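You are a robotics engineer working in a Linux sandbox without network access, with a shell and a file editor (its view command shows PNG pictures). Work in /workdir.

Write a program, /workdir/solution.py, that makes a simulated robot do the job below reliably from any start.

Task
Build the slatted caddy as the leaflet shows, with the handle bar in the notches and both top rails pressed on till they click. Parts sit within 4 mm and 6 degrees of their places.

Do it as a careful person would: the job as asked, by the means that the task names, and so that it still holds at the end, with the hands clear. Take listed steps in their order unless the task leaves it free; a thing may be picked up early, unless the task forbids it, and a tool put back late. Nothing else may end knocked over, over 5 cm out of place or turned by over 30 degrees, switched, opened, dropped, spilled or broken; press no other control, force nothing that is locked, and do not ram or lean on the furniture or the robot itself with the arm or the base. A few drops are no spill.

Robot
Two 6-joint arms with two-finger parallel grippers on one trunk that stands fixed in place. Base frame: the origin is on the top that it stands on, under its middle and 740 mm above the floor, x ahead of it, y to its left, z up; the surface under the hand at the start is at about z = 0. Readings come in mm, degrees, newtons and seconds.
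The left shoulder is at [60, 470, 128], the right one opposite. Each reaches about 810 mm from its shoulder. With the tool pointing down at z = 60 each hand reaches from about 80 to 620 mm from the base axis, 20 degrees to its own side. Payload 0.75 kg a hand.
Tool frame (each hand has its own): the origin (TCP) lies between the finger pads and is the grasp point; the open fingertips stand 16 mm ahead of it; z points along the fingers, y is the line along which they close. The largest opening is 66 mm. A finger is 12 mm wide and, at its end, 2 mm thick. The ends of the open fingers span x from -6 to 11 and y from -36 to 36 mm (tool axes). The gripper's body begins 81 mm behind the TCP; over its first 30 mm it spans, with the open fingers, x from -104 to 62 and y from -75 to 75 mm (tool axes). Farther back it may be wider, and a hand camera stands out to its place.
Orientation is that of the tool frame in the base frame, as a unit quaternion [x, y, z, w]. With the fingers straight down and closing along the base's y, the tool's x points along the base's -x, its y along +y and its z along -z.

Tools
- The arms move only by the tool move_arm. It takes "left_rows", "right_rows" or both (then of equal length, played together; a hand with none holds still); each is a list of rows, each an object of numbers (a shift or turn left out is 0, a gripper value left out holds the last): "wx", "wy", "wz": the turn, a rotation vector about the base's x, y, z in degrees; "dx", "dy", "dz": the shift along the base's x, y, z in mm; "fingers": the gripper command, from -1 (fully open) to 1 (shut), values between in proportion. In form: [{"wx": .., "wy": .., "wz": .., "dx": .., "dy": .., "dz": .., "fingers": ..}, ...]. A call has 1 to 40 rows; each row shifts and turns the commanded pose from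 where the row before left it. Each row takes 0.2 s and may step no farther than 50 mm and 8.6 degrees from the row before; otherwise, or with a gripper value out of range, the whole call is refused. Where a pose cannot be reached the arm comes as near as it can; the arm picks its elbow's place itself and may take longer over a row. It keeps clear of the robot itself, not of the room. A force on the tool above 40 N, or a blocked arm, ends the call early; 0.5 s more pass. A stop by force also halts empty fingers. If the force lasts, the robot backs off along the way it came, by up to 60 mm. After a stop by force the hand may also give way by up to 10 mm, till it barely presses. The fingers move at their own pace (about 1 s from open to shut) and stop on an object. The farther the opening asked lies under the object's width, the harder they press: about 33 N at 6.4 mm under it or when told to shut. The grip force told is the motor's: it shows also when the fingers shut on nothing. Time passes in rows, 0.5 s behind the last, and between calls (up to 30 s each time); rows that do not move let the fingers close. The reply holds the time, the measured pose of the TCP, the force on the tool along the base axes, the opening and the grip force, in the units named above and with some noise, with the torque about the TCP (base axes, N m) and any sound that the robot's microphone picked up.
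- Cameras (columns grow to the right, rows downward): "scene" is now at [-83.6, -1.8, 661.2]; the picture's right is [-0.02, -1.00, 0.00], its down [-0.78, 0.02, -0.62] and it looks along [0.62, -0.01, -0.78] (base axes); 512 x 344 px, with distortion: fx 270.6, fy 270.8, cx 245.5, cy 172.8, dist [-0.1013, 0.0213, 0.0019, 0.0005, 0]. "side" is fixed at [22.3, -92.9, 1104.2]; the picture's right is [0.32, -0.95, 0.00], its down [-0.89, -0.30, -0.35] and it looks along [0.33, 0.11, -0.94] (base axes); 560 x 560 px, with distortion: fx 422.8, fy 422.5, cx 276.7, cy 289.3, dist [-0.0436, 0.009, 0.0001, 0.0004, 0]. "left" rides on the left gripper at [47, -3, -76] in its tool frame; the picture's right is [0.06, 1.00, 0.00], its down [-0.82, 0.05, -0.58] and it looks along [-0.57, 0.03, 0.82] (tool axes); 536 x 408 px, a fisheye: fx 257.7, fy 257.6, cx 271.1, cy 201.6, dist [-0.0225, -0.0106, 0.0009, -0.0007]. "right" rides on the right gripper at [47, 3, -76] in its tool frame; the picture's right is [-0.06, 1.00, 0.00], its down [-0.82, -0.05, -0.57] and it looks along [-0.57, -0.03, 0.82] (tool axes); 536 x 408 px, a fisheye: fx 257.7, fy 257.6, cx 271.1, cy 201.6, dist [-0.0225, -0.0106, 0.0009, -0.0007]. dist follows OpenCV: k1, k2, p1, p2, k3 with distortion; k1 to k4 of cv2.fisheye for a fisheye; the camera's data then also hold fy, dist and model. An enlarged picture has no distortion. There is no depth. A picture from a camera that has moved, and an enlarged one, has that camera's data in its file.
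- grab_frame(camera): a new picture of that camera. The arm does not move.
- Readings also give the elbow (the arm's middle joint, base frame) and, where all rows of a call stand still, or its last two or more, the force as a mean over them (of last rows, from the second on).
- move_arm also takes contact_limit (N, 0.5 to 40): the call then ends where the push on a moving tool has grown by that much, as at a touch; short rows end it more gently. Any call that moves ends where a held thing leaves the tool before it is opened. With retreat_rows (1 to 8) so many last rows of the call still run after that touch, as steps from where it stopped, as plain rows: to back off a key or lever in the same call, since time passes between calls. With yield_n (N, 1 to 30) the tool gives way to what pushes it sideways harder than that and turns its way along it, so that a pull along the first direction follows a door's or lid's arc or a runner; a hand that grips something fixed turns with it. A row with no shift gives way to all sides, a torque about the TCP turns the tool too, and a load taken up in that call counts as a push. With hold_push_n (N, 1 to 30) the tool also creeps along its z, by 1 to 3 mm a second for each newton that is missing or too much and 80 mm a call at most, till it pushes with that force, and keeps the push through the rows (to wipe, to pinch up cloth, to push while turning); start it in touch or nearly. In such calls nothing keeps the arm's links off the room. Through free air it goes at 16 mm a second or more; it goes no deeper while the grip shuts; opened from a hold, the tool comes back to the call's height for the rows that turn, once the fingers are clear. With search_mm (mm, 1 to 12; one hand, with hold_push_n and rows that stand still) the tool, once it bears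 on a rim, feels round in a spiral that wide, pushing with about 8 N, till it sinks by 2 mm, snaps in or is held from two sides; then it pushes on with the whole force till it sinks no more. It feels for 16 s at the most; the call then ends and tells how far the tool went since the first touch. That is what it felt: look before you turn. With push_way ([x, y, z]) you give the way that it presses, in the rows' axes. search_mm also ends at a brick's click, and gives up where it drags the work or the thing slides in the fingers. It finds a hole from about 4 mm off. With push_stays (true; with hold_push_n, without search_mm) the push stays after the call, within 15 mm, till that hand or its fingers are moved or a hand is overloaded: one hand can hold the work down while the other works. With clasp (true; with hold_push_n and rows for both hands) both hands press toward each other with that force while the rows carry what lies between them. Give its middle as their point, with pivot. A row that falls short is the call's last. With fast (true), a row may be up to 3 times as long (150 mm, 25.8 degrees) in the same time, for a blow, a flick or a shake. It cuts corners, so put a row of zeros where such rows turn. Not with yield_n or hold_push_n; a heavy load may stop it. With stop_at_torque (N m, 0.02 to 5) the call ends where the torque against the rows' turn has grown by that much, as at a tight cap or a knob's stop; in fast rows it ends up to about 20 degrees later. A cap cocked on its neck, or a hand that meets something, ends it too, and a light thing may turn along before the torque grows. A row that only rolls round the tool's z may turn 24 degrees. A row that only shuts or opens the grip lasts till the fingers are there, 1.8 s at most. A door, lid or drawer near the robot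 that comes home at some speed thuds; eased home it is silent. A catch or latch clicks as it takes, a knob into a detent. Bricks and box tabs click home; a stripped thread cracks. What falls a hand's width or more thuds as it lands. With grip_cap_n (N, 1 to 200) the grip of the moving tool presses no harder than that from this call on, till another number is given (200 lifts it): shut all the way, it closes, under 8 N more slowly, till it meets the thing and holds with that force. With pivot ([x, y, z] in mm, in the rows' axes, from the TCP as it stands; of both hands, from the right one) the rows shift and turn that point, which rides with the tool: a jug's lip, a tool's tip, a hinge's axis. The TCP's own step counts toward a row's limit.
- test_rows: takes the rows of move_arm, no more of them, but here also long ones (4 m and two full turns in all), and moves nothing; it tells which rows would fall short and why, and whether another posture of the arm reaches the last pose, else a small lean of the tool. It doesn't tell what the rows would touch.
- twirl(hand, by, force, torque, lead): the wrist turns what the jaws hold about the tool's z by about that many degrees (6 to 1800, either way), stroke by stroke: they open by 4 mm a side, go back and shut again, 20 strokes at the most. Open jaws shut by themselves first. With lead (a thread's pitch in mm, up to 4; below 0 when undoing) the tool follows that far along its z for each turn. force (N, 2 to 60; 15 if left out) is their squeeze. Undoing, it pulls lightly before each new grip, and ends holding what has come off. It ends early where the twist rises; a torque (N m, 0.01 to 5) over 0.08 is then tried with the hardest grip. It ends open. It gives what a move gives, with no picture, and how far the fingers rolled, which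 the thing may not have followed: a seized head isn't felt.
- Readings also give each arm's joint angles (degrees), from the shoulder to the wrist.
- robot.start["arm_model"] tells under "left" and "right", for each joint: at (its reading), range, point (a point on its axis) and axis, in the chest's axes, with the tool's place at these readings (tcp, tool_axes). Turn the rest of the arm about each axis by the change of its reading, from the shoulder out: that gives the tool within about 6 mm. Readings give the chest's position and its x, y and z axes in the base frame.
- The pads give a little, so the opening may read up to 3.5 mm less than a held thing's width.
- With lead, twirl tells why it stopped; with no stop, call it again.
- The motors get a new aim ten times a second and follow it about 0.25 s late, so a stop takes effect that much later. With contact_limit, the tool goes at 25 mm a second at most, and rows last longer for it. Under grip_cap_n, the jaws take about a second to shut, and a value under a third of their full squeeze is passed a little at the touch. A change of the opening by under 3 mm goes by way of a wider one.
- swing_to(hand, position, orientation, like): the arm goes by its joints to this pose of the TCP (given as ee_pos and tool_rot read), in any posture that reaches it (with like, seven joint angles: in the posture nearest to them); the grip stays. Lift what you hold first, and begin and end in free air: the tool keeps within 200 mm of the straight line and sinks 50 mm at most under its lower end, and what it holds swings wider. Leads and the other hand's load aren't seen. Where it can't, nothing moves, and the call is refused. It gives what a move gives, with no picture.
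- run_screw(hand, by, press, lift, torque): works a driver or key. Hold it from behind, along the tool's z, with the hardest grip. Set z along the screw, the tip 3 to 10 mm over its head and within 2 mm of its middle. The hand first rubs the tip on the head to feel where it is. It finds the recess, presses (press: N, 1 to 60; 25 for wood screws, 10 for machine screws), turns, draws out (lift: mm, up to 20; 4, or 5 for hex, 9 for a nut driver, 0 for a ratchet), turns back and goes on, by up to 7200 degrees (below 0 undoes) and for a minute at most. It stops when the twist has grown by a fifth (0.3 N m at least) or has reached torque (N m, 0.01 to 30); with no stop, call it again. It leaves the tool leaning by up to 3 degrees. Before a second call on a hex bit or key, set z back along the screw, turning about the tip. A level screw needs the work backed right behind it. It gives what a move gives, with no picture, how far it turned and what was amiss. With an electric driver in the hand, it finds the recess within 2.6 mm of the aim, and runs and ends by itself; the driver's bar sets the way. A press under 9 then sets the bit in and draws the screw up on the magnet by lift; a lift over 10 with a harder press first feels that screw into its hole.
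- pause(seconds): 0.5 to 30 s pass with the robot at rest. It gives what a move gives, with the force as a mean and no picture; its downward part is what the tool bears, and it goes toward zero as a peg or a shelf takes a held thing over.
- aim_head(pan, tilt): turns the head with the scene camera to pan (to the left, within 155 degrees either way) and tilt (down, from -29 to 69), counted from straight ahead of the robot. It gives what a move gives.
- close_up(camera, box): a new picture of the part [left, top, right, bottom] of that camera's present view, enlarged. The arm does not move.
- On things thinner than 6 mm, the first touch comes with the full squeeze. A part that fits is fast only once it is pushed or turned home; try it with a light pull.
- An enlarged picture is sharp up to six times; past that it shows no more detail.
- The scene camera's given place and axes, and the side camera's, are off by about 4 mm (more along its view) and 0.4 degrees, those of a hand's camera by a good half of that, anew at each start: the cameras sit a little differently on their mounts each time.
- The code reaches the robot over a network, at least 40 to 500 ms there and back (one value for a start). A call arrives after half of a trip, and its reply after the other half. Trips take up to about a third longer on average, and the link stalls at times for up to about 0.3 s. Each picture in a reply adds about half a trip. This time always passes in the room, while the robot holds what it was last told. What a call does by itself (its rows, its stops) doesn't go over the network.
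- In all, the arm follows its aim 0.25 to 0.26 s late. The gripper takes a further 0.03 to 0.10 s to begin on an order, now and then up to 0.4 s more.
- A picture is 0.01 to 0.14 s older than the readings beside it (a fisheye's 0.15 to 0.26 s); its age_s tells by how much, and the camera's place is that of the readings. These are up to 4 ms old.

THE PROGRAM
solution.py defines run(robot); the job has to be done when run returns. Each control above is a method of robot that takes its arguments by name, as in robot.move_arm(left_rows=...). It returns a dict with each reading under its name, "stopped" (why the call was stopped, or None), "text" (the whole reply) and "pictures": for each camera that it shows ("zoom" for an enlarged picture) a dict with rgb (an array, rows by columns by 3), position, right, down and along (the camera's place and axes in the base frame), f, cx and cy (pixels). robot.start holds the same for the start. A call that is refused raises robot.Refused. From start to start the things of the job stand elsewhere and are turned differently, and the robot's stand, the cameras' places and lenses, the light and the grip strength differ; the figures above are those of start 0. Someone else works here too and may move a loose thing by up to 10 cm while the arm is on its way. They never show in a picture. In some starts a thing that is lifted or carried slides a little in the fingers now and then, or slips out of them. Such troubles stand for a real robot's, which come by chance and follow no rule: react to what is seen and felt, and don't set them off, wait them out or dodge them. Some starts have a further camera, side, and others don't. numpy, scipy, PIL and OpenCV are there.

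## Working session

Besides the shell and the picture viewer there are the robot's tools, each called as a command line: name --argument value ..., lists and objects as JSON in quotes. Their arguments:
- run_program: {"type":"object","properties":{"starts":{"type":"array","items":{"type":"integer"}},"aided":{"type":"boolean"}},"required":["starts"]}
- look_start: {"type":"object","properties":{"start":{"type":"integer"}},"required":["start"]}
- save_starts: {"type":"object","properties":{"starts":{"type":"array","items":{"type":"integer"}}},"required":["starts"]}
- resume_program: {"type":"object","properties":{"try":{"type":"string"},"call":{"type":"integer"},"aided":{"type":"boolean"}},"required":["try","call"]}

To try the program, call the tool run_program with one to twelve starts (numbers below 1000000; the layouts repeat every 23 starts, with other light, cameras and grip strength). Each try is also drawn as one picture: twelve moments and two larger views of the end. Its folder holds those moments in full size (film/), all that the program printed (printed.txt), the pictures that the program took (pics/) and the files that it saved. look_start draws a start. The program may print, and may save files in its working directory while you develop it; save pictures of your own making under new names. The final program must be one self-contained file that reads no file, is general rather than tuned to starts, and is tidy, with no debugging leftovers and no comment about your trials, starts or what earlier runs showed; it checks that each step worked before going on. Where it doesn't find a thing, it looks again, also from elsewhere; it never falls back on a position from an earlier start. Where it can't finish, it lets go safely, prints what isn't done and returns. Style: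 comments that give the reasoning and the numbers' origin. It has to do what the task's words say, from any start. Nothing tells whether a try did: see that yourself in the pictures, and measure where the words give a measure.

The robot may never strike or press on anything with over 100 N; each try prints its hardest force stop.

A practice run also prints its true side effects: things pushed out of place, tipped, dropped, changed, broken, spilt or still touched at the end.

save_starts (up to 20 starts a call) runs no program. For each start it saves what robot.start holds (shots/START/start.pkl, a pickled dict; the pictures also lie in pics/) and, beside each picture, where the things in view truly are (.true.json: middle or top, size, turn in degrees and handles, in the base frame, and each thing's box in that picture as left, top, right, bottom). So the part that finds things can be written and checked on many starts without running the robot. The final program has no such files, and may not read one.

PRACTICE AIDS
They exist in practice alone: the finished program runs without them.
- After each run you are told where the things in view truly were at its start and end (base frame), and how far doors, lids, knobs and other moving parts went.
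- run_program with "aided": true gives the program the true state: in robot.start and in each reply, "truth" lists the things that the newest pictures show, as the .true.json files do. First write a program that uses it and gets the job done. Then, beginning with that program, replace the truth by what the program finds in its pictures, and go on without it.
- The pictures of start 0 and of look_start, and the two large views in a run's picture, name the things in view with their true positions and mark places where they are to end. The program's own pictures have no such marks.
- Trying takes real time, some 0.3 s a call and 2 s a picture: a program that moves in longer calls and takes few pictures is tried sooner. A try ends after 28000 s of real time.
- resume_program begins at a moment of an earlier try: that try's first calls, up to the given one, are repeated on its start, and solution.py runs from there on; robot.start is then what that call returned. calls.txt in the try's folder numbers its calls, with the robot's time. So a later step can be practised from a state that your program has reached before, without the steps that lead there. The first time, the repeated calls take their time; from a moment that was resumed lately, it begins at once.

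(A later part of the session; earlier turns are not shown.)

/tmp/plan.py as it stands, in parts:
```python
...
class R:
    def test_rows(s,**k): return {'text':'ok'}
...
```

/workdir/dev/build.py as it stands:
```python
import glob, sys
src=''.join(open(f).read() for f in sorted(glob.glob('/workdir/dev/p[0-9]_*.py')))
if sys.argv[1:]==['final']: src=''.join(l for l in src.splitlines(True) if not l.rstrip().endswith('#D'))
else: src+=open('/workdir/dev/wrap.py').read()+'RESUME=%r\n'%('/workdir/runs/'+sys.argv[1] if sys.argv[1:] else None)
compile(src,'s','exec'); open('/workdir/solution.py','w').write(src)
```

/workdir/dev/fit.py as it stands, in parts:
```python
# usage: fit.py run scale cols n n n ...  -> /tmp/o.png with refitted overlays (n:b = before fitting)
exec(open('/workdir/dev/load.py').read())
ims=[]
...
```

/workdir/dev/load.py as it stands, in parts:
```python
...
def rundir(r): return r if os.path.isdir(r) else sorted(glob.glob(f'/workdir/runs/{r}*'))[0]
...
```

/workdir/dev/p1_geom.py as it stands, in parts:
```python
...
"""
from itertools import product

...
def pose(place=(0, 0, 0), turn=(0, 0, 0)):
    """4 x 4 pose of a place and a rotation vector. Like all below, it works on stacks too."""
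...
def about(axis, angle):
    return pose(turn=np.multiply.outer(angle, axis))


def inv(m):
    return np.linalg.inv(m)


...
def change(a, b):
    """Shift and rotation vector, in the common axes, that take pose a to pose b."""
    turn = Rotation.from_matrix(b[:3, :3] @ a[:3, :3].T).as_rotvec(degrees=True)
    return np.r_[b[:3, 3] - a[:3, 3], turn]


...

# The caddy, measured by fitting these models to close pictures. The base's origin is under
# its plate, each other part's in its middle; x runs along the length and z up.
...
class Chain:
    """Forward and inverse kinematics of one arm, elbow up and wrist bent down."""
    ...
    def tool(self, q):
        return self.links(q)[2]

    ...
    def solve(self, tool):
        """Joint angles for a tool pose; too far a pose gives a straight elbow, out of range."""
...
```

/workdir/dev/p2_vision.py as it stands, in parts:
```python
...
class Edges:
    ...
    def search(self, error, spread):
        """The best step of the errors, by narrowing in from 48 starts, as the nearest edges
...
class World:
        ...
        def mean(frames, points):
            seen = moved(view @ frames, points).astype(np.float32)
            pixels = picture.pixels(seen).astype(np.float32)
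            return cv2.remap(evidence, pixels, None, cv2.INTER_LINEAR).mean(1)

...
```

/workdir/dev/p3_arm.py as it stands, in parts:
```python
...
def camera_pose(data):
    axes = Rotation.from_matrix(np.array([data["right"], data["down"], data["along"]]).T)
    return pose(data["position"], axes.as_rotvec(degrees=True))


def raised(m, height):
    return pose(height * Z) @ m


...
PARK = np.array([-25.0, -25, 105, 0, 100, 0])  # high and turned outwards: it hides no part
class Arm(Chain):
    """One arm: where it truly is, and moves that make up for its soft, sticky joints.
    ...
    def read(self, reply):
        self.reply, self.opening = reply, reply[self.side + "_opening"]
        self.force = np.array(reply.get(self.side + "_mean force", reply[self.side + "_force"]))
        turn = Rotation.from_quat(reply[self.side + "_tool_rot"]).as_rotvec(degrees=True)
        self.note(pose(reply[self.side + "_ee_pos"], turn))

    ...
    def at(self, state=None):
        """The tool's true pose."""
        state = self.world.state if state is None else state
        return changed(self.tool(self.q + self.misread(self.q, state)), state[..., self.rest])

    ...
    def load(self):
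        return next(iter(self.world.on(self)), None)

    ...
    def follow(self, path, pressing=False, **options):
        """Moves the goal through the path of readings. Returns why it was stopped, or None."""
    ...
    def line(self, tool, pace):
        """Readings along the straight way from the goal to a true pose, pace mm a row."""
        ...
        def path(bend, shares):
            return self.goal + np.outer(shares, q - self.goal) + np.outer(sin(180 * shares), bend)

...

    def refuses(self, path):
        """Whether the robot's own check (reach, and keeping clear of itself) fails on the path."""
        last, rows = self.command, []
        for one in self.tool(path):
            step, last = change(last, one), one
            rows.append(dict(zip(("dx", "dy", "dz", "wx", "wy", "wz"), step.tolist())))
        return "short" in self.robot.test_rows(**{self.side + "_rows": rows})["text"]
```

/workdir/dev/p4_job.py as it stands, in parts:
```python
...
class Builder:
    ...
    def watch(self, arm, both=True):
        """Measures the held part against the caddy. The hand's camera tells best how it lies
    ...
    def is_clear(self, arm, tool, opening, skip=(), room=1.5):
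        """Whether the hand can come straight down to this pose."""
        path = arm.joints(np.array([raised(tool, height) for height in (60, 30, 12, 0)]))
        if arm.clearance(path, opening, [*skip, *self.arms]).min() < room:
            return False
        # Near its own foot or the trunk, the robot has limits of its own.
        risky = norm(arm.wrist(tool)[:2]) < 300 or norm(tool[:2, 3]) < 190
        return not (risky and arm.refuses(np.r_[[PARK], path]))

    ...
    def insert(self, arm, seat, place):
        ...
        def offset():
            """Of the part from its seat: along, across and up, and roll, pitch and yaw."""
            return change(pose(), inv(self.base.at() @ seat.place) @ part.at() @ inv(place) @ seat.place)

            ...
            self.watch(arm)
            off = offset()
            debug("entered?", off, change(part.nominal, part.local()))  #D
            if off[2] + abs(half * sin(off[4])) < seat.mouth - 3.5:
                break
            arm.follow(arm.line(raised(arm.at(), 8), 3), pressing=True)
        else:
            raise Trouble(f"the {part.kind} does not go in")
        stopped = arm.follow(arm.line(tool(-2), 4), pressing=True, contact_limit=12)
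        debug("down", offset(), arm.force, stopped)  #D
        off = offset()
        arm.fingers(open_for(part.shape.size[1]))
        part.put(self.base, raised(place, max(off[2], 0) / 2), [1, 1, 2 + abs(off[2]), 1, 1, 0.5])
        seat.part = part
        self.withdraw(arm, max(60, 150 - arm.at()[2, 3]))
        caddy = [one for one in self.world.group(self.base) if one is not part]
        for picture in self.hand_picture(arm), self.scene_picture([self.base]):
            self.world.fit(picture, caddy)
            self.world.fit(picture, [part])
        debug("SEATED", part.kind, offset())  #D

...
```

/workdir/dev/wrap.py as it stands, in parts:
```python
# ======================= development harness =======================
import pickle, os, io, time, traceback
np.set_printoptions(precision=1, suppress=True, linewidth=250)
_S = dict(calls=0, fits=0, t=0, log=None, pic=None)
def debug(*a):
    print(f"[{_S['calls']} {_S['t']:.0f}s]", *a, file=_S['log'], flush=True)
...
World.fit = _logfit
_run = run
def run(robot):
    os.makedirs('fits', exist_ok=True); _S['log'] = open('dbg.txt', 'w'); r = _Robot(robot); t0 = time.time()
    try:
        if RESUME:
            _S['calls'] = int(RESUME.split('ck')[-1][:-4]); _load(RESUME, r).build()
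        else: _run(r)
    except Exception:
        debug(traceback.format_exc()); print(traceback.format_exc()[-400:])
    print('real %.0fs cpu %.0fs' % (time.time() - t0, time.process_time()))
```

```bash
cd /workdir && python - <<'E'
import re
p='dev/p3_arm.py'; s=open(p).read()
a=s.index('    def refuses(self, path):')
s=s[:a]+'''    def refuses(self, q):
        """Whether the robot's own check (reach, and keeping clear of itself) fails at reading q."""
        above = self.solve(raised(self.tool(q), 100))
        last, rows = self.command, []
        for one in self.tool(np.r_[np.linspace(self.q, PARK, 4), np.linspace(PARK, above, 5), [q]]):
            step, last = change(last, one), one
            rows.append(dict(zip(("dx", "dy", "dz", "wx", "wy", "wz"), step.tolist())))
        text = self.robot.test_rows(**{self.side + "_rows": rows})["text"]
        return bool(re.search(rf"short: row [\\d, ]*\\b{len(rows)}\\b", text))
'''
open(p,'w').write(s)
p='dev/p1_geom.py'; s=open(p).read(); s=s.replace('from itertools import product','import re\nfrom itertools import product'); open(p,'w').write(s)
p='dev/p4_job.py'; s=open(p).read(); s=s.replace('arm.refuses(np.r_[[PARK], path])','arm.refuses(path[-1])')
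s=s.replace('''        stopped = arm.follow(arm.line(tool(-2), 4), pressing=True, contact_limit=12)
        debug("down", offset(), arm.force, stopped)  #D
''','''        stopped = arm.follow(arm.line(tool(-2), 4), pressing=True, contact_limit=12)
        debug("down", offset(), arm.force, stopped)  #D
        if seat.step == 7:  #D
            self.watch(arm); debug("rail", offset())  #D
            for k in range(6):  #D
                stopped = arm.follow(arm.line(raised(arm.tool(arm.goal), 0) @ inv(arm.tool(arm.q)) @ raised(arm.at(), -3), 1.5), pressing=True)  #D
                debug("pressing", offset(), arm.force, stopped)  #D
                if stopped or arm.force[2] > 28: break  #D
            self.watch(arm); debug("rail", offset())  #D
''')
open(p,'w').write(s)
p='dev/wrap.py'; s=open(p).read()
s=s.replace("_run = run\n","""_follow = Arm.follow
def _logfollow(a, path, *x, **k):
    q0, aim0, t0 = a.q.copy(), a.solve(a.command), _S['t']; r = _follow(a, path, *x, **k)
    _S['mv'].write(json.dumps(dict(call=_S['calls'], side=a.side, n=len(path), dt=_S['t'] - t0, q0=q0.tolist(), aim0=aim0.tolist(), want=np.array(path[-1]).tolist(), q=a.q.tolist(), aim=a.solve(a.command).tolist(), f=a.force.tolist(), stop=r, fn=sys._getframe(1).f_code.co_name)) + '\\n'); _S['mv'].flush(); return r
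Arm.follow = _logfollow
_run = run
""").replace("import pickle, os, io, time, traceback","import pickle, os, io, time, traceback, json, sys").replace("_S['log'] = open('dbg.txt', 'w');","_S['log'] = open('dbg.txt', 'w'); _S['mv'] = open('mv.txt', 'w');")
open(p,'w').write(s)
E
python dev/build.py 013_start13/ck146.pkl
```

```text
(no output)
```

resume_program --try "013_start13" --call 146

```text
start 13: the program ran to its end; ended at 915 s after 430 calls; force stops 0; side effects: none; picture: runs/014_start13/film.png
truly, at the start (base frame, mm): caddy base middle [215.0, 0.0, 59.0], turned -49.0 degrees; long side slat middle [160.0, 310.0, 31.0], turned -114.0 degrees; plain end slat middle [309.0, -224.0, 31.0], turned -88.0 degrees; long side slat middle [207.0, 289.0, 31.0], turned -114.0 degrees; plain end slat middle [257.0, -225.0, 31.0], turned -88.0 degrees; long side slat middle [255.0, 268.0, 31.0], turned -114.0 degrees; notched end slat middle [205.0, -227.0, 31.0], turned -88.0 degrees; long side slat middle [303.0, 247.0, 31.0], turned -114.0 degrees; notched end slat middle [153.0, -228.0, 31.0], turned -88.0 degrees; handle bar middle [497.0, 380.0, 9.0], turned 71.0 degrees; top rail middle [451.0, -323.0, 8.0], turned 7.0 degrees; top rail middle [301.0, -414.0, 8.0], turned -64.0 degrees; leaflet middle [541.0, 0.0, 133.0], turned -97.0 degrees; slat holder middle [231.0, -226.0, 10.0], turned -88.0 degrees; slat holder middle [231.0, 278.0, 10.0], turned -114.0 degrees
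truly, at the end (base frame, mm): caddy base middle [215.0, 2.0, 59.0], turned -49.0 degrees; long side slat middle [263.0, 41.0, 39.0], turned 131.0 degrees; plain end slat middle [150.0, 78.0, 39.0], turned 41.0 degrees; long side slat middle [168.0, -40.0, 39.0], turned 131.0 degrees; plain end slat middle [280.0, -75.0, 39.0], turned -139.0 degrees; long side slat middle [262.0, 41.0, 84.0], turned -49.0 degrees; notched end slat middle [149.0, 76.0, 84.0], turned -139.0 degrees; long side slat middle [168.0, -39.0, 84.0], turned -49.0 degrees; notched end slat middle [280.0, -75.0, 84.0], turned -139.0 degrees; handle bar middle [215.0, 0.0, 97.0], turned 131.0 degrees; top rail middle [148.0, 79.0, 114.0], turned 131.0 degrees; top rail middle [282.0, -76.0, 114.0], turned 131.0 degrees; slat holder middle [231.0, 278.0, 10.0], turned -114.0 degrees; slat holder middle [231.0, -226.0, 10.0], turned -88.0 degrees
real 512s cpu 45s
```

```bash
cd /workdir; grep -v '   fit' runs/014_start13/dbg.txt | cut -c1-200
```

```text
[146 0s] checkpoint
[147 0s] PLAN end slat right [ 0.   0.  12.5] [ 0.2 -0.  -1. ] [100.    0.   37.5] [  82.9   37.3   68.2   -6.1   64.5 -132.3]
[154 252s] grip miss [ 0.8 -0.4  0.5 -0.4 -0.1 -0.3] [ 0.2 -0.   1.1]
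[155 253s] opening 10.5 [0.2 0.5 3.1]
[158 257s] in hand [-1.2  0.1  0.2  0.1  0.2 -0.2] 10.5
[161 265s] above [ -2.9  -1.9 125.7  -0.1  -0.1  -0.1] mouth 90.0
[170 276s] hover [-0.1  0.9 91.   0.4  1.3  0.1] [ 0.6 -0.2 -0.8  0.   1.4 -0.2] [ 0.5  0.  -0.1]
[177 285s] hover [ 0.5  0.5 93.7  0.2 -1.4  0. ] [ 0.3 -0.2 -0.1  0.   0.3 -0.2] [-1.1 -4.4 -1.1]
[184 294s] hover [ 2.2  1.9 94.5  0.5  2.  -0.1] [ 0.3 -0.2 -1.  -0.   2.2 -0.3] [ 0.3  2.2 -0.8]
[185 297s] pushed [ 1.  -1.  85.5 -0.1  2.7 -0.2] [0.2 4.9 0.7]
[187 297s] entered? [ 0.9  0.3 85.  -0.1  1.1 -0.3] [ 0.2 -0.2 -0.3 -0.   0.7 -0.2]
[188 304s] down [-0.4 -2.1  1.6 -0.3  0.6  0.1] [ 0.  -0.6  1.4] None
[193 310s] SEATED end slat [-0.6 -0.3 -2.2  0.1  0.  -0.2]
[193 310s] checkpoint
[194 310s] PLAN long slat left [35.   0.  12.5] [ 0. -0. -1.] [  0.  -62.   82.5] [64.5 19.7 88.8  2.  74.  21.8]
[210 348s] grip miss [ 0.4  0.7 -2.8  0.5  0.1 -0. ] [-0.1  0.3 -0.1]
[211 350s] opening 10.8 [ 0.9 -0.7  0.2]
[214 354s] in hand [-0.7 -0.1 -2.7 -0.  -0.   0. ] 10.8
[217 359s] above [ 0.7  0.1 77.3 -0.6 -0.9 -0.5] mouth 45.0
[224 368s] hover [ 0.4 -0.6 47.4 -0.5  0.2 -0.1] [-0.2  0.   0.3 -0.4  0.1  0.1] [ 0.2 -0.1  0.1]
[230 376s] hover [ 0.9 -0.  48.7  0.4 -0.3 -0. ] [-0.1  0.1 -0.1 -0.4  0.7  0.1] [ 0.9 -2.1 -0.6]
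[235 382s] hover [ 1.6  0.4 49.1  0.6 -1.  -0.1] [ 0.   0.1 -0.4 -0.4  1.4  0.2] [ 0.7 -1.3 -1. ]
[236 386s] pushed [-0.4 -0.1 36.4  0.5 -0.5 -0.2] [1.1 0.5 0.9]
[238 386s] entered? [-0.1  0.  35.8  0.6  0.8 -0.2] [-0.3  0.3 -0.2 -0.3  0.   0.2]
[239 390s] down [-1.2 -0.7 -0.1 -0.   0.3  0. ] [-0.1  1.   5.3] None
[244 395s] SEATED long slat [-0.7 -0.1 -0.5 -0.4 -0.1  0.1]
[244 395s] checkpoint
[245 395s] PLAN long slat left [35.   0.  12.5] [ 0. -0. -1.] [ 0.  62.  82.5] [78.4 29.5 73.   2.  80.1 35.7]
[254 411s] grip miss [ 0.2  0.7 -2.   0.3 -0.2  0. ] [-0.3  0.2  0.8]
[255 413s] opening 11.1 [ 0.3 -0.1  1.8]
[258 417s] in hand [-0.8 -0.  -2.2 -0.   0.2 -0.1] 11.1
[261 422s] above [-0.7 -0.7 81.4 -0.1 -0.6  0.3] mouth 45.0
[269 432s] hover [ 0.8  1.  49.6  0.3 -2.6 -0.1] [-0.7 -0.3 -2.   0.   4.  -0.3] [ 0.5 -2.5 -0.9]
[275 440s] hover [ 0.8 -0.  49.7 -0.3 -2.4 -0.1] [ 0.2 -0.4 -2.2 -0.   6.4 -0.5] [ 0.9 -3.6 -0.5]
[281 447s] hover [ 0.7  0.8 48.4 -0.3  0.9  0. ] [-0.1 -0.5 -1.9 -0.   5.8 -0.5] [ 0.2 -2.5 -1.1]
[282 450s] pushed [-0.7  0.6 40.1 -0.2  1.3 -0.1] [-0.3  1.2  2.4]
[284 450s] entered? [-0.4  1.  39.6 -0.1  1.6 -0. ] [-0.2 -0.5 -1.5  0.1  5.4 -0.6]
[295 465s] hover [-1.   1.  48.4 -0.4  0.1  0.2] [-0.2 -0.6 -1.5  0.2  5.2 -0.7] [-0.5  2.2 -0.7]
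[300 471s] hover [ 0.9  1.3 47.  -0.8  0.4  0.1] [-0.3 -0.5 -2.   0.2  5.3 -0.8] [-0.9 -3.7 -1.2]
[306 478s] hover [-1.4 -0.1 52.   0.6  0.3  0.1] [-0.2 -0.4 -1.5  0.2  4.8 -0.7] [ 0.3 -3.5 -1. ]
[307 482s] pushed [ 0.4 -0.5 34.   0.7 -0.1  0.5] [-0.5 -1.2  1.1]
[309 482s] entered? [ 1.2 -0.1 33.4  0.8 -1.2  0.5] [ 0.1 -0.5 -1.   0.3  6.  -0.8]
[310 486s] TEXT move_arm ["stopped in row 11 (left hand): the force on the tool changed by as much as was asked; the commanded pose now lies on the row's line, as far along as the tool got"]
[310 486s] down [ 0.3  0.5  5.1 -0.  -0.   0.3] [ 0.4 -0.3  1.6] stopped in row 11 (left hand): the force on the tool changed by as much as was asked; the commanded pose now lies on the row's line, as
[315 491s] SEATED long slat [-0.3 -0.1 -0.9  0.2  0.  -0.3]
[315 491s] checkpoint
[316 491s] PLAN notched slat right [-22.    0.   12.5] [ 0.  0. -1.] [-100.     0.    82.5] [  59.3   24.5   80.3    2.8   73.8 -158.4]
[327 517s] grip miss [-0.2  0.1  0.3  0.1 -0.2  0.1] [0.6 0.8 0.7]
[328 518s] opening 11.2 [0.2 0.8 1.1]
[331 522s] in hand [ 0.2 -0.1  0.2  0.5  0.6  0.1] 11.2
[335 539s] above [-2.9 -0.1 81.  -0.1 -0.2  0.5] mouth 45.0
[342 548s] hover [ 0.4  1.4 48.9 -0.2  0.2 -0.1] [ 1.2 -0.  -0.8  0.6  0.5  0.2] [ 1.4  1.8 -0.1]
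[347 555s] hover [-0.2  2.2 49.1 -0.3  0.7 -0.2] [ 1.3 -0.  -0.7  0.7  0.7  0.3] [ 1.2  2.1 -0.3]
[352 561s] hover [-0.2  1.2 48.5 -0.9  0.9 -0. ] [ 0.9 -0.1 -0.5  0.7  0.7  0.2] [1.4 2.4 0. ]
[353 565s] pushed [-0.9 -0.2 40.9 -1.1  1.1  0. ] [-1.9 -0.4  9.4]
[355 565s] entered? [-0.4  0.5 39.5 -0.9  1.2 -0.2] [ 0.5 -0.4  0.8  0.6  0.8  0.3]
[356 569s] down [ 0.1 -1.2 -0.6 -0.2  0.2  0.4] [-0.   0.8  0.9] None
[361 574s] SEATED notched slat [-0.8  0.4 -0.4  0.1  0.1  0.1]
[361 574s] checkpoint
[363 574s] PLAN notched slat right [22.   0.  12.5] [-0.2 -0.  -1. ] [100.    0.   82.5] [84.6 31.5 69.6 -6.2 69.  49.1]
[381 606s] grip miss [ 0.7  0.5  3.2 -0.  -0.3 -0. ] [ 0.8 -0.1 -1.5]
[382 608s] opening 11.1 [ 0.7 -0.3 -0.6]
[385 612s] in hand [-1.3 -0.2  3.1 -0.8  0.1  0.1] 11.1
[388 617s] above [-1.1  1.7 77.3  0.2 -0.2  0.3] mouth 45.0
[396 627s] hover [-0.5 -0.9 54.5 -0.6 -0.1  0.1] [-1.1 -0.1 -0.1 -0.9  0.5 -0. ] [-0.1  0.4 -1.4]
[403 636s] hover [ 1.4 -0.3 51.6  0.1 -0.2  0. ] [-1.1 -0.1 -0.1 -0.8  0.7 -0. ] [-0.2 -1.2 -1.4]
[410 645s] hover [ 0.7 -0.1 51.7  0.1  0.2 -0.1] [-1.2 -0.1 -0.1 -0.8  0.7 -0. ] [ 0.2 -1.3 -1.6]
[411 649s] pushed [ 0.3 -0.8 35.2  0.1  0.   0.1] [0.1 0.6 1.2]
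[413 649s] entered? [ 0.7 -0.8 35.1  0.1  0.1 -0. ] [-1.1 -0.1 -0.  -0.8  0.7 -0. ]
[414 653s] down [-0.4 -0.7 -0.3 -0.   0.3  0.1] [ 0.6 -1.6  7.9] None
[419 658s] SEATED notched slat [ 0.  -0.3 -0.9  0.1 -0.3 -0.1]
[419 658s] checkpoint
[420 658s] test left hand would fall short: row 10 (row 10: the arm would meet the other arm; short by 20.0 mm and 0.0 degrees; no clear posture reaches the last pose
[421 658s] test left hand would fall short: row 10 (row 10: the arm would meet the other arm; short by 20.0 mm and 0.0 degrees; no clear posture reaches the last pose
[421 658s] PLAN handle bar left [30.   0.  10.5] [ 0. -0. -1.] [ 0.   0.  96.5] [71.4 23.8 79.9  2.1 78.8 28.2]
[432 686s] grip miss [-0.1  0.9 -0.1  0.1  0.   0.2] [0.6 0.1 0.9]
[433 688s] opening 27.0 [ 1.  -0.3  2.6]
[436 692s] in hand [ 0.7  0.1  0.7 -0.1  0.3 -0.2] 27.0
[439 698s] above [-1.5 -2.  55.6 -0.2  0.4 -0.3] mouth 17.0
[446 708s] hover [ 2.9  1.1 17.9 -0.5 -0.4 -0.4] [-0.7  0.1  0.3 -0.2 -0.1 -0.2] [-0.6  1.7 -0.4]
[453 717s] hover [-0.5  0.5 22.2  0.4  0.4 -0.3] [-0.8  0.1  0.4 -0.3  0.1 -0.1] [ 0.8 -2.8 -0.3]
[458 723s] hover [-0.   0.8 22.2  0.2  0.2 -0.3] [-0.8  0.1  0.6 -0.3  0.3 -0.1] [ 1.4 -2.8  0. ]
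[459 727s] pushed [-2.7  0.8 10.8  0.4  0.9 -0.2] [0.9 0.8 2. ]
[461 727s] entered? [-0.7  0.8  8.2  0.4  1.9  0. ] [ 0.5  0.2  3.2 -0.3 -0.7 -0.2]
[462 730s] down [-0.7  1.4 -0.9  0.1  0.2  0.1] [-1.2  3.2 -1.1] None
[467 735s] SEATED handle bar [-1.3  1.5 -1.2 -0.2  0.  -0. ]
[467 735s] checkpoint
[468 735s] PLAN top rail right [-20.    0.   11.5] [ 0.  0. -1.] [-103.     0.   112.5] [  59.    22.5   77.9    2.8   78.  -158.7]
[478 758s] grip miss [-1.1 -0.4 -1.3  0.2  0.5  0.3] [0.4 0.2 0.8]
[479 760s] opening 38.8 [0.2 0.4 4.6]
[482 764s] in hand [-2.2 -0.2 -2.  -0.2 -0.5 -0. ] 38.8
[486 775s] above [-2.2  2.5 45.5 -0.1 -0.7  0. ] mouth 14.0
[493 784s] hover [-0.1  1.5 16.5  0.1  3.9 -0. ] [-0.8 -0.3  2.4 -0.1  3.6 -0.1] [ 1.   1.4 -0.8]
[500 794s] hover [-0.5  1.3 15.7 -0.   0.1 -0.2] [-0.8 -0.2  2.5 -0.1  3.6 -0.1] [-0.   0.4  0.1]
[502 796s] hover [ 0.1  1.2 19.2 -0.2  0.   0.1] [-0.8 -0.2  2.5 -0.   3.6 -0.1] [ 0.  -0.2 -2.3]
[503 799s] pushed [ 0.4 -1.1  6.7 -0.2  0.2  0.5] [-0.1  0.5  1.1]
[505 799s] entered? [ 0.2  0.1  6.9 -0.2  0.2  0.4] [-0.8 -0.2  2.5 -0.   3.7 -0.1]
[506 803s] TEXT move_arm ['heard: snap']
[506 803s] down [-0.1 -1.1 -0.  -0.2  0.4  0.1] [0.9 1.2 3.6] None
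[508 803s] rail [-0.2  0.1  0.5 -0.1 -0.   0. ]
[509 806s] pressing [-0.1 -1.1  0.2 -0.2 -0.1  0.1] [ 0.4  0.3 10.1] None
[510 807s] pressing [-0.2 -1.1 -0.  -0.2  0.3  0.1] [-0.1 -0.7 12.3] None
[511 809s] pressing [-0.3 -1.2 -0.2 -0.2  0.4  0.1] [-0.8 -1.9 14.5] None
[512 810s] pressing [-0.4 -1.2 -0.3 -0.4  0.7  0.1] [-1.2 -3.4 16.1] None
[513 812s] pressing [-0.5 -1.2 -0.5 -0.4  0.9  0.1] [-1.7 -3.7 17.8] None
[514 813s] pressing [-0.6 -1.2 -0.7 -0.4  1.1  0.1] [-2.3 -5.2 20.8] None
[516 813s] rail [-0.2  0.   0.5 -0.3 -0.1  0.1]
[521 820s] SEATED top rail [-0.1  0.2  0.6  0.3 -0.  -0. ]
[521 820s] checkpoint
[522 820s] PLAN top rail right [20.   0.  12.8] [-0.2 -0.  -1. ] [103.    0.  112.5] [84.7 31.3 64.2 -5.9 74.4 48.3]
[533 848s] grip miss [-0.4 -0.3  1.1 -0.1  0.2  0.2] [ 0.6 -0.   1.2]
[534 850s] opening 39.2 [0.4 0.1 2.4]
[537 854s] in hand [ 1.2 -0.2  0.6 -0.   0.2  0. ] 39.2
[540 862s] above [-0.8  1.8 49.9 -0.3  0.2 -0.2] mouth 14.0
[543 865s] hover [ 0.5  0.8 17.8  0.3 -0.1 -0. ] [ 0.5 -0.2  0.8  0.  -0.2 -0. ] [0.3 1.3 0.3]
[548 872s] hover [ 2.2 -1.3 16.6  0.2 -0.2  0. ] [ 0.5 -0.2  0.8  0.  -0.2 -0. ] [0.5 4.6 0.2]
[555 881s] hover [ 0.3 -1.4 17.8 -0.4 -0.1  0.1] [ 0.5 -0.2  0.8  0.1 -0.2 -0. ] [ 0.2  2.9 -0.5]
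[556 884s] pushed [-0.9 -0.4  9.8 -0.6  0.4  0.1] [0.2 3.4 1.6]
[558 884s] entered? [-0.5 -0.3 10.  -0.6  0.2  0.1] [ 0.4 -0.2  0.8  0.1 -0.1 -0. ]
[559 887s] down [-1.1 -0.3  1.4  0.   0.2  0.1] [0.2 0.4 3. ] None
[561 887s] rail [-0.8 -0.2  1.5  0.1  0.3 -0.2]
[562 890s] TEXT move_arm ['heard: snap']
[562 890s] pressing [-1.2  0.3  0.6  0.1  0.4 -0.2] [-0.2 -0.3  9.6] None
[563 892s] pressing [-1.3  0.2  0.7  0.   0.7 -0.1] [-0.2 -2.5 11.3] None
[564 893s] pressing [-1.3  0.1  0.7 -0.3  0.9 -0.1] [-0.7 -1.8 13. ] None
[565 895s] pressing [-1.4 -0.   0.8 -0.4  1.2 -0. ] [-0.8 -3.2 14.1] None
[566 896s] pressing [-1.5  0.   0.7 -0.5  1.4  0. ] [-0.8 -3.8 15.6] None
[567 898s] pressing [-1.6 -0.2  0.7 -0.7  1.6  0.1] [-1.  -6.3 17.4] None
[569 898s] rail [ 0.2  0.2  0.8 -0.7  0.  -0.1]
[574 904s] SEATED top rail [ 0.3  0.   1.4 -0.  -0.2 -0. ]
```

View /workdir/runs/014_start13/film.png

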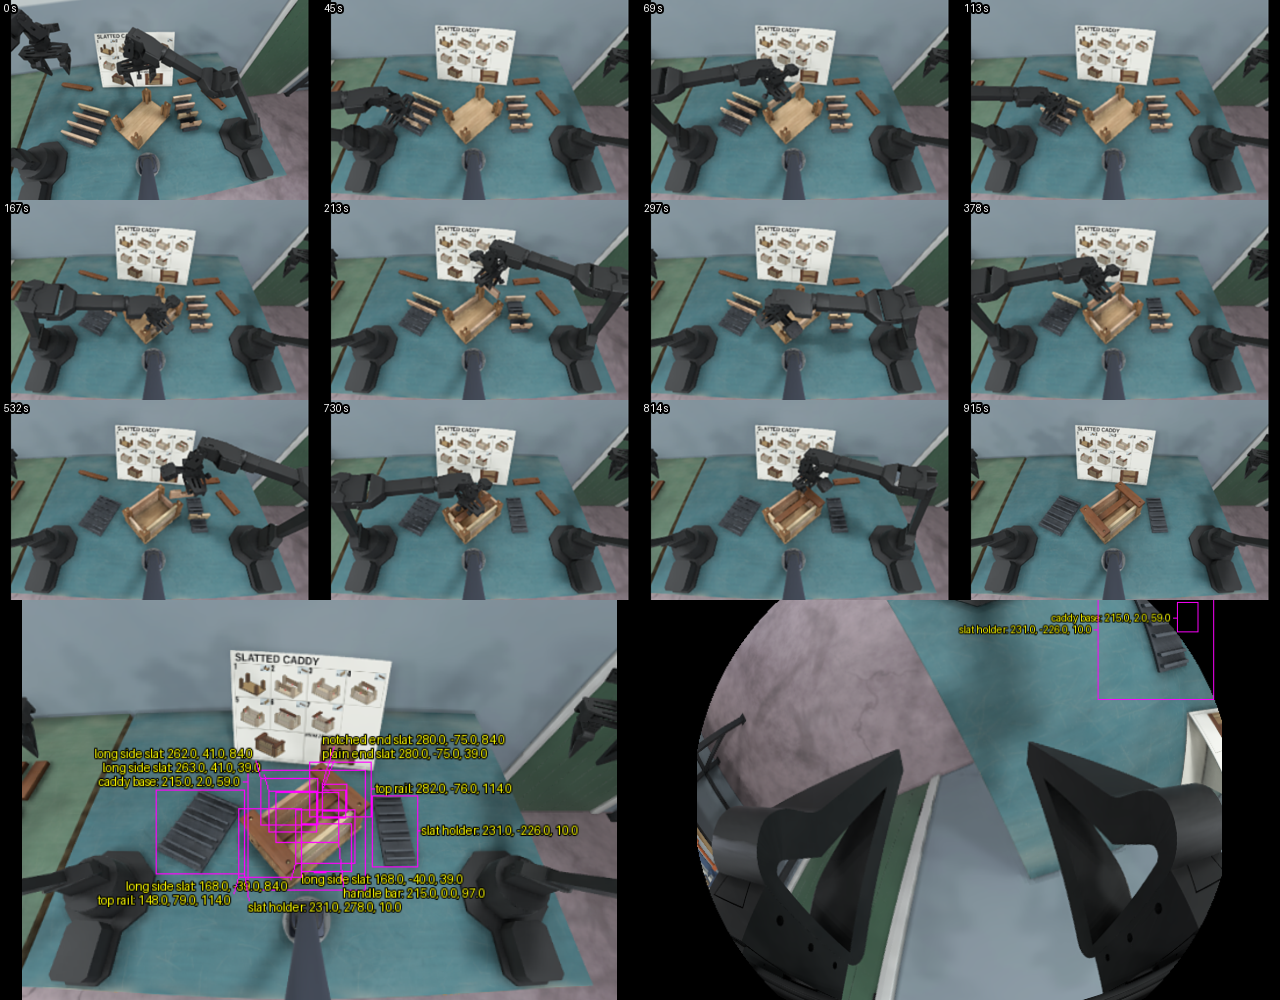

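```bash
cd /workdir
python - <<'E'
import json, numpy as np
np.set_printoptions(precision=2,suppress=True,linewidth=200,sign=' ',floatmode='fixed')
R=[json.loads(l) for l in open('/workdir/runs/014_start13/mv.txt')]
for r in R:
    if 160<=r['call']<=188 or 260<=r['call']<=282:
        q0,a0,w,q,a=[np.array(r[k]) for k in ('q0','aim0','want','q','aim')]
        print(r['call'],r['fn'][:6],r['n'],'want',w-q0,'got',q-q0,'aim-q',a-q)
E
```

```text
162 go 6 want [ 0.11 -1.66  8.80 -0.23 -7.11  1.05] got [ 0.12 -1.74  9.61 -0.07 -7.53  0.48] aim-q [ 0.33 -2.29  0.50 -0.68 -0.38  0.94]
163 settle 1 want [ 0.00  0.16 -0.77 -0.15  0.34  0.57] got [ 0.01 -0.05 -1.03 -0.71  0.82  1.04] aim-q [ 0.31 -0.88 -0.25 -0.12 -0.60  0.48]
164 settle 1 want [ 0.00  0.22  0.22  0.56 -0.45 -0.47] got [ 0.01  0.16  0.55  0.76 -0.90 -0.56] aim-q [ 0.30 -0.82  0.41 -0.01 -0.41  0.06]
165 settle 1 want [ 0.00  0.00  0.00 -0.33  0.12  0.17] got [ 0.04  0.05  0.16 -0.36  0.25  0.07] aim-q [ 0.26 -0.88  0.25 -0.29 -0.28  0.66]
166 settle 1 want [ 0.00  0.00  0.00 -0.06 -0.30  0.15] got [-0.03 -0.10  0.27 -0.21 -0.61  0.50] aim-q [ 0.29 -0.78 -0.02 -0.15 -0.23  0.32]
167 settle 1 want [ 0.00  0.00  0.00  0.21  0.00 -0.35] got [ 0.04  0.02 -0.04  0.20  0.20 -0.46] aim-q [ 0.25 -0.80  0.02  0.19 -0.43 -0.07]
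168 settle 1 want [ 0.00  0.00  0.00 -0.08 -0.12  0.15] got [-0.02  0.11 -0.15 -0.16 -0.16  0.01] aim-q [ 0.27 -0.91  0.17 -0.06 -0.39  0.57]
171 settle 1 want [-0.40  0.82 -2.19  1.30  1.99 -0.56] got [-0.35  0.55 -2.30  1.27  1.99 -0.70] aim-q [-0.24 -0.64 -0.72  0.30 -0.13  0.21]
172 settle 1 want [ 0.00  0.29  0.00  0.00  0.00  0.13] got [ 0.01  0.43 -0.20  0.06  0.11  0.52] aim-q [-0.24 -0.77 -0.52  0.23 -0.24  0.33]
173 settle 1 want [ 0.00  0.00  0.00 -0.14  0.18 -0.36] got [-0.01  0.09 -0.20 -0.01  0.20 -0.49] aim-q [-0.23 -0.86 -0.32 -0.22 -0.26 -0.04]
174 settle 1 want [ 0.00  0.00  0.00 -0.12  0.17  0.11] got [-0.01 -0.04  0.11 -0.21 -0.17  0.02] aim-q [-0.23 -0.82 -0.43 -0.14  0.08  0.56]
175 settle 1 want [ 0.00  0.00  0.00  0.11  0.24  0.10] got [-0.00  0.11 -0.25  0.03  0.81  0.32] aim-q [-0.22 -0.94 -0.18  0.26 -0.49  0.34]
176 settle 1 want [ 0.00  0.00  0.00  0.08 -0.34 -0.24] got [-0.03  0.05 -0.13  0.30 -0.20 -0.52] aim-q [-0.19 -0.99 -0.05  0.04 -0.90  0.11]
178 settle 1 want [ 0.34 -0.95  1.79 -0.93 -1.93  0.63] got [ 0.14 -0.59  1.80 -0.94 -2.03  0.23] aim-q [ 0.47 -2.54  0.94 -0.27 -0.81  1.01]
179 settle 1 want [ 0.20 -0.35  0.00  0.00  0.12  0.40] got [ 0.33 -0.46  0.25 -0.27  0.06  0.93] aim-q [ 0.33 -2.43  0.69  0.00 -0.49  0.49]
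180 settle 1 want [ 0.00  0.00  0.00 -0.04 -0.21 -0.36] got [ 0.02 -0.13  0.23 -0.02 -0.27 -0.44] aim-q [ 0.32 -2.30  0.47 -0.03 -0.69  0.06]
181 settle 1 want [ 0.00  0.00  0.00 -0.07 -0.16  0.11] got [ 0.04 -0.04  0.03 -0.11 -0.03  0.05] aim-q [ 0.28 -2.26  0.44  0.01 -0.82  0.62]
182 settle 1 want [ 0.00  0.00  0.00 -0.06 -0.16  0.10] got [-0.01 -0.06  0.16  0.10 -0.83 -0.12] aim-q [ 0.29 -2.20  0.28 -0.14 -0.14  0.85]
183 settle 1 want [ 0.00  0.00  0.00 -0.13  0.52  0.23] got [ 0.05 -0.07  0.10 -0.12  0.96  0.28] aim-q [ 0.24 -2.13  0.18 -0.16 -0.32  0.81]
185 insert 9 want [-0.00  0.10  2.40 -0.07 -2.47  0.37] got [ 0.18  0.01  1.80 -0.18 -2.61  0.72] aim-q [ 0.06 -2.04  0.78 -0.04 -0.44  0.46]
188 insert 21 want [ -0.34   4.20   9.30   0.20 -12.59   1.17] got [ -0.11   3.94   9.12  -0.07 -12.70   1.41] aim-q [ 0.01 -0.68  0.39  0.11 -0.48  0.56]
262 go 6 want [ 0.18 -0.31  6.60 -0.22 -6.88 -0.02] got [ 0.24 -0.14  6.78 -0.28 -7.01  0.21] aim-q [ 0.27 -1.82 -0.53 -0.12  0.29  0.05]
263 settle 1 want [ 0.00 -0.12  0.00  0.00  0.00 -0.21] got [ 0.03 -0.22  0.28 -0.04 -0.21 -0.44] aim-q [ 0.24 -1.72 -0.81 -0.08  0.50 -0.22]
264 settle 1 want [ 0.00  0.00  0.00 -0.08 -0.20  0.31] got [-0.04 -0.06  0.02  0.10  0.10  0.32] aim-q [ 0.28 -1.66 -0.83 -0.26  0.21  0.27]
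265 settle 1 want [ 0.00  0.00  0.00 -0.10 -0.31 -0.05] got [ 0.05 -0.04  0.00 -0.09 -0.03  0.06] aim-q [ 0.23 -1.63 -0.83 -0.26 -0.08 -0.35]
266 settle 1 want [ 0.00  0.00  0.00 -0.11 -0.28 -0.05] got [-0.05 -0.01  0.07 -0.14 -0.69 -0.05] aim-q [ 0.28 -1.61 -0.90 -0.24  0.33 -0.35]
267 settle 1 want [ 0.00  0.00  0.00  0.13  0.33 -0.07] got [ 0.02 -0.05  0.07  0.23  0.26  0.00] aim-q [ 0.26 -1.56 -0.97 -0.02  0.65 -0.42]
270 settle 1 want [ 0.53 -1.56  3.06 -1.64 -3.60  0.85] got [ 0.37 -1.13  2.27 -1.51 -3.24  0.46] aim-q [ 0.41 -1.98 -0.19 -0.48  0.03  0.47]
271 settle 1 want [ 0.00  0.00  0.00  0.19  0.50  0.19] got [ 0.03 -0.12  0.26  0.14  0.49  0.02] aim-q [ 0.38 -1.86 -0.45 -0.11  0.30  0.64]
272 settle 1 want [ 0.00  0.00  0.00  0.00 -0.29  0.22] got [-0.01 -0.08 -0.01  0.02 -0.17  0.46] aim-q [ 0.39 -1.78 -0.45 -0.14 -0.08  0.40]
273 settle 1 want [ 0.00  0.00  0.00  0.00 -0.10 -0.25] got [ 0.02  0.01  0.07  0.03 -0.33  0.02] aim-q [ 0.37 -1.79 -0.52 -0.16  0.15 -0.36]
274 settle 1 want [ 0.00  0.00  0.00 -0.10  0.14 -0.24] got [ 0.08 -0.02 -0.03 -0.48  0.16 -0.48] aim-q [ 0.29 -1.77 -0.49 -0.11  0.40 -0.13]
276 settle 1 want [ 0.41 -1.41  2.84 -1.15 -3.60  0.89] got [ 0.46 -1.11  2.44 -1.18 -3.30  1.12] aim-q [ 0.24 -2.05 -0.09 -0.08 -0.17  0.14]
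277 settle 1 want [ 0.00  0.00  0.00 -0.07  0.14 -0.18] got [ 0.03 -0.20  0.33 -0.00 -0.13  0.03] aim-q [ 0.21 -1.86 -0.42 -0.15  0.36 -0.58]
278 settle 1 want [ 0.00  0.00  0.00 -0.13 -0.10 -0.17] got [-0.01 -0.12  0.24  0.20 -0.42 -0.66] aim-q [ 0.23 -1.73 -0.66 -0.48  0.42 -0.09]
279 settle 1 want [ 0.00  0.00  0.00 -0.31  0.00  0.48] got [ 0.18  0.06 -0.13 -0.56  0.30  0.68] aim-q [ 0.04 -1.79 -0.53 -0.23  0.12  0.21]
280 settle 1 want [ 0.00  0.00  0.00 -0.14 -0.11  0.00] got [ 0.02 -0.12  0.17 -0.04 -0.21  0.03] aim-q [ 0.03 -1.67 -0.70 -0.33  0.23  0.18]
282 insert 9 want [ 0.00  0.43  1.72 -0.04 -2.14  0.15] got [-0.04  0.21  1.35 -0.20 -1.98 -0.01] aim-q [ 0.07 -0.26 -0.33 -0.17  0.06  0.35]
```

```bash
cd /workdir && cat > /tmp/mv.py <<'E'
exec(open('/workdir/dev/load.py').read())
np.set_printoptions(precision=2,suppress=True,linewidth=200,sign=' ',floatmode='fixed')
R=[json.loads(l) for l in open(rundir(sys.argv[1])+'/mv.txt')]
C={s:Chain(s) for s in ('left','right')}
D=[];P=[];prev={}
for r in R:
    q0,a0,w,q,a=[np.array(r[k]) for k in ('q0','aim0','want','q','aim')]; c=C[r['side']]
    if r['side'] in prev and np.abs(prev[r['side']]-q0).max()>1e-6 and np.abs(prev[r['side']]-q0).max()<2: P.append(q0-prev[r['side']])
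    prev[r['side']]=q
    if r['fn']=='settle' and np.abs(w-q0)[:3].max()<1e-6:
        Rz=about(Z,-c.sense*q0[0])[:3,:3]
        f=lambda x,y:np.r_[Rz@change(c.tool(x),c.tool(y))[:3],Rz@change(c.tool(x),c.tool(y))[3:]]
        D.append(np.r_[q-w,f(w,q),a-a0,q-q0])
D=np.array(D); print(len(D),'joint err',D[:,:6].std(0),'cart err',D[:,6:12].std(0)); print('creep',np.mean(P,0),np.std(P,0))
print(np.corrcoef(D[:,:6].T))
for j in (3,4,5):
    o=np.argsort(D[:,12+j]); print(j,[(round(x,2),round(y,2)) for x,y in D[o][::3][:,[12+j,18+j]].tolist()])
E
python /tmp/mv.py 014; python - <<'E'
import pickle
s=pickle.load(open('/workdir/shots/3/start.pkl','rb')); print({k:v for k,v in s.items() if k.startswith('left')})
E
```

```text
122 joint err [ 0.08  0.11  0.15  0.20  0.25  0.22] cart err [ 0.84  0.79  0.70  0.18  0.26  0.18]
creep [-0.02 -0.03  0.12 -0.02 -0.09  0.00] [ 0.13  0.27  0.15  0.14  0.16  0.18]
[[ 1.00 -0.01  0.19 -0.26  0.05  0.41]
 [-0.01  1.00 -0.48 -0.11  0.35 -0.07]
 [ 0.19 -0.48  1.00  0.01 -0.46  0.05]
 [-0.26 -0.11  0.01  1.00  0.06 -0.45]
 [ 0.05  0.35 -0.46  0.06  1.00  0.14]
 [ 0.41 -0.07  0.05 -0.45  0.14  1.00]]
3 [(-0.86, -0.87), (-0.8, -0.53), (-0.73, -0.22), (-0.7, -0.63), (-0.63, -0.3), (-0.59, -0.56), (-0.53, -0.05), (-0.47, 0.08), (-0.43, -0.21), (-0.42, -0.48), (-0.41, -0.0), (-0.38, -0.26), (-0.33, -0.21), (-0.19, -0.21), (-0.14, -0.0), (-0.12, -0.21), (-0.1, -0.09), (-0.07, -0.0), (-0.06, -0.25), (-0.06, 0.1), (-0.0, 0.08), (-0.0, 0.02), (0.0, 0.0), (0.0, 0.03), (0.0, -0.09), (0.06, 0.02), (0.15, 0.17), (0.2, 0.23), (0.3, 0.42), (0.37, 0.03), (0.4, 0.41), (0.45, 0.23), (0.51, 0.14), (0.54, 0.47), (0.57, 0.43), (0.59, 0.66), (0.6, 0.15), (0.61, 0.42), (0.67, 0.43), (0.7, 0.28), (0.92, 1.01)]
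4 [(-0.81, -0.25), (-0.73, -0.53), (-0.6, -0.2), (-0.55, -0.17), (-0.51, -0.2), (-0.47, -0.27), (-0.43, -0.74), (-0.41, -0.19), (-0.39, -0.55), (-0.36, -0.42), (-0.36, -0.29), (-0.33, -0.39), (-0.3, -0.53), (-0.27, -0.45), (-0.21, -0.12), (-0.19, 0.01), (-0.16, -0.83), (-0.13, -0.06), (-0.11, -0.15), (-0.1, -0.19), (-0.09, -0.14), (-0.05, -0.16), (-0.0, 0.08), (0.0, -0.25), (0.0, 0.23), (0.0, 0.2), (0.07, 0.94), (0.17, -0.17), (0.22, 0.53), (0.3, 0.43), (0.31, 0.6), (0.34, 0.33), (0.38, 0.25), (0.39, 0.42), (0.4, 0.23), (0.44, -0.14), (0.54, 0.33), (0.61, 0.58), (0.65, 0.22), (0.7, 0.75), (0.78, 0.96)]
5 [(-1.0, -1.08), (-0.86, -0.44), (-0.85, -0.46), (-0.82, -0.24), (-0.75, -0.04), (-0.69, 0.07), (-0.68, 0.03), (-0.67, 0.09), (-0.6, 0.12), (-0.58, -0.22), (-0.55, 0.06), (-0.31, -0.69), (-0.24, -0.48), (-0.17, -0.66), (-0.11, 0.16), (-0.07, -0.04), (-0.06, 0.04), (-0.05, -0.04), (-0.0, -0.05), (-0.0, 0.06), (0.0, -0.11), (0.0, 0.17), (0.0, -0.02), (0.0, -0.06), (0.04, 0.02), (0.09, 0.15), (0.1, 0.14), (0.16, 0.42), (0.17, 0.55), (0.22, 0.46), (0.27, 0.11), (0.56, 0.07), (0.59, -0.14), (0.61, 0.02), (0.67, 0.07), (0.7, 0.14), (0.73, 0.03), (0.77, 0.8), (0.78, 0.73), (0.84, 0.64), (1.06, 0.61)]
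{'left_ee_pos': [345.8, 235.4, 233.3], 'left_tool_rot': [0.001, 1.0, 0.006, -0.008], 'left_force': [-0.1, -0.4, 0.2], 'left_ft_torque': [-0.03, 0.04, 0.01], 'left_opening': 65.8, 'left_gripper_force': 0.0, 'left_joint angles': [39.4, 2.8, 0.0, 85.7, 0.0, 92.7, 39.2], 'left_elbow': [118.6, 422.3, 426.1]}
```

```bash
cd /workdir && cat > /tmp/n.py <<'E'
exec(open('/workdir/dev/load.py').read())
np.set_printoptions(precision=3,suppress=True,linewidth=200,sign=' ',floatmode='fixed')
A=[];B=[];Cc=[];M=[]
for n in range(40):
    s=pickle.load(open(f'/workdir/shots/{n}/start.pkl','rb'))
    for side in ('left',):
        c=Chain(side); q=np.delete(s[side+'_joint angles'],2); T=pose(s[side+'_ee_pos'],Rotation.from_quat(s[side+'_tool_rot']).as_rotvec(degrees=True))
        A.append(change(c.tool(q),T)); cam=camera_pose(s['pictures'][side])
        B.append(change(pose(),inv(c.tool(q))@cam)); Cc.append(change(pose(),inv(T)@cam))
        M.append((inv(c.tool(q))@cam,inv(T)@cam))
print(np.mean(A,0),np.std(A,0))
for k in (0,1):
    D=np.array([change(M[0][k],m[k]) for m in M]); print(D.mean(0),D.std(0))
print({k:v for k,v in s['pictures']['left'].items() if k!='rgb'})
E
python /tmp/n.py; ls runs/01[0-2]*; head -c 1500 runs/012_start101/printed.txt
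```

```text
[-0.257  0.408  0.109  0.010 -0.040  0.051] [ 0.196  0.190  0.258  0.064  0.046  0.061]
[ 0.200 -0.747  0.015 -0.119  0.138  0.044] [ 0.558  0.465  0.289  0.068  0.066  0.067]
[ 0.242 -0.642 -0.049 -0.049  0.075 -0.105] [ 0.518  0.454  0.218  0.068  0.057  0.059]
{'position': array([ 239.300,   38.200,  344.300]), 'right': array([-0.057,  0.998,  0.019]), 'down': array([ 0.822,  0.036,  0.568]), 'along': array([ 0.567,  0.048, -0.823]), 'f': 257.7, 'cx': 271.1, 'cy': 201.6, 'fy': 257.6, 'dist': array([-0.022, -0.011,  0.001, -0.001]), 'model': 'fisheye', 'age_s': 0.177}
runs/010_start100:
calls.txt
film
film.png
pics
printed.txt
solution.py

runs/010_start101:
calls.txt
film
film.png
pics
printed.txt
solution.py

runs/010_start102:
calls.txt
film
film.png
pics
printed.txt
solution.py

runs/010_start103:
calls.txt
film
film.png
log.pkl
pics
printed.txt
solution.py

runs/011_start100:
calls.txt
film
film.png
log.pkl
pics
printed.txt
solution.py

runs/011_start101:
calls.txt
film
film.png
log.pkl
pics
printed.txt
solution.py

runs/012_start101:
calls.txt
film
film.png
pics
printed.txt
solution.py
[-15.71  -1.31 112.72  -0.    68.59  -5.71]
[379.0, 558.7, 112.4] [-0.088, 0.996, -0.001, -0.014] [-15.5, 0.1, 0.0, 112.6, -0.1, 68.9, -5.3] [-15.43  -0.01 112.73  -0.19  68.88  -5.26]
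[378.8, 558.7, 112.4] [-0.088, 0.996, -0.001, -0.014] [-15.5, 0.1, 0.0, 112.6, -0.1, 68.9, -5.4] [-15.44  -0.04 112.77  -0.19  68.87  -5.27]
[378.7, 558.7, 112.4] [-0.088, 0.996, -0.001, -0.014] [-15.5, 0.1, 0.0, 112.7, -0.1, 68.9, -5.4] [-15.45  -0.06 112.79  -0.19  68.86  -5.28]
[378.7, 558.8, 112.5] [-0.088, 0.996, -0.001, -0.014] [-15.5, 0.0, 0.0, 112.7, -0.1, 68.9, -5.4] [-15.46  -0.06 112.78  -0.19  68.88  -5.29]
[378.6, 558.8, 112.5] [-0.088, 0.996, -0.001, -0.014] [-15.5, 0.0, 0.0, 112.7, -0.1, 68.9, -5.4] [-15.47  -0.08 112.8   -0.19  68.88  -5.3 ]
[ 47.62  -3.24 -75.49 -28.05 -26.47  83.62]
[ 47.71  -3.22 -75.49 -28.05 -26.47  83.62]
[ 47.71  -3.22 -75.49 -28.05 -26.47  83.62]
[ 47.71  -3.22 -75.49 -28.05 -26.47  83.62]
cmd40 None 14.5 [378.9, 558.7, 38.7] [0.0, 0.3, 0.8] None
cmd36 None 15.5 [378.5, 558.4, 34.8] [0.5, 0.6, 0.3] None
cmd32 None 16.6 [379.2, 558.7, 30.4] [0.8, -0.9, 0.6] None
cmd28 None 17.6 [379.4, 558.8, 26.5] [1.4, 0.5, 0.3] None
cmd24 None 18.7 [379.6, 558.9, 22.7] [1.1, 0.1, 1.3] None
cmd20 None 19.7 [379.6, 558.9, 19.3] [0.9, -0.1, 1.4] None
cmd16 None 20.7 [379.6, 558.8, 16.1] [-0.1, -0.6, 7.1] None
cmd12 None 21.9 [379.5, 558.8, 15.9] [-3.0, -1.2, 16.9] None
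cmd8 None 22.9 [379.5, 558.8, 15.9] [-7.3, -1.3, 24.5] None
cmd40 None 24.2 [373.3, 557.3, 29.0] [-0.1, 
```

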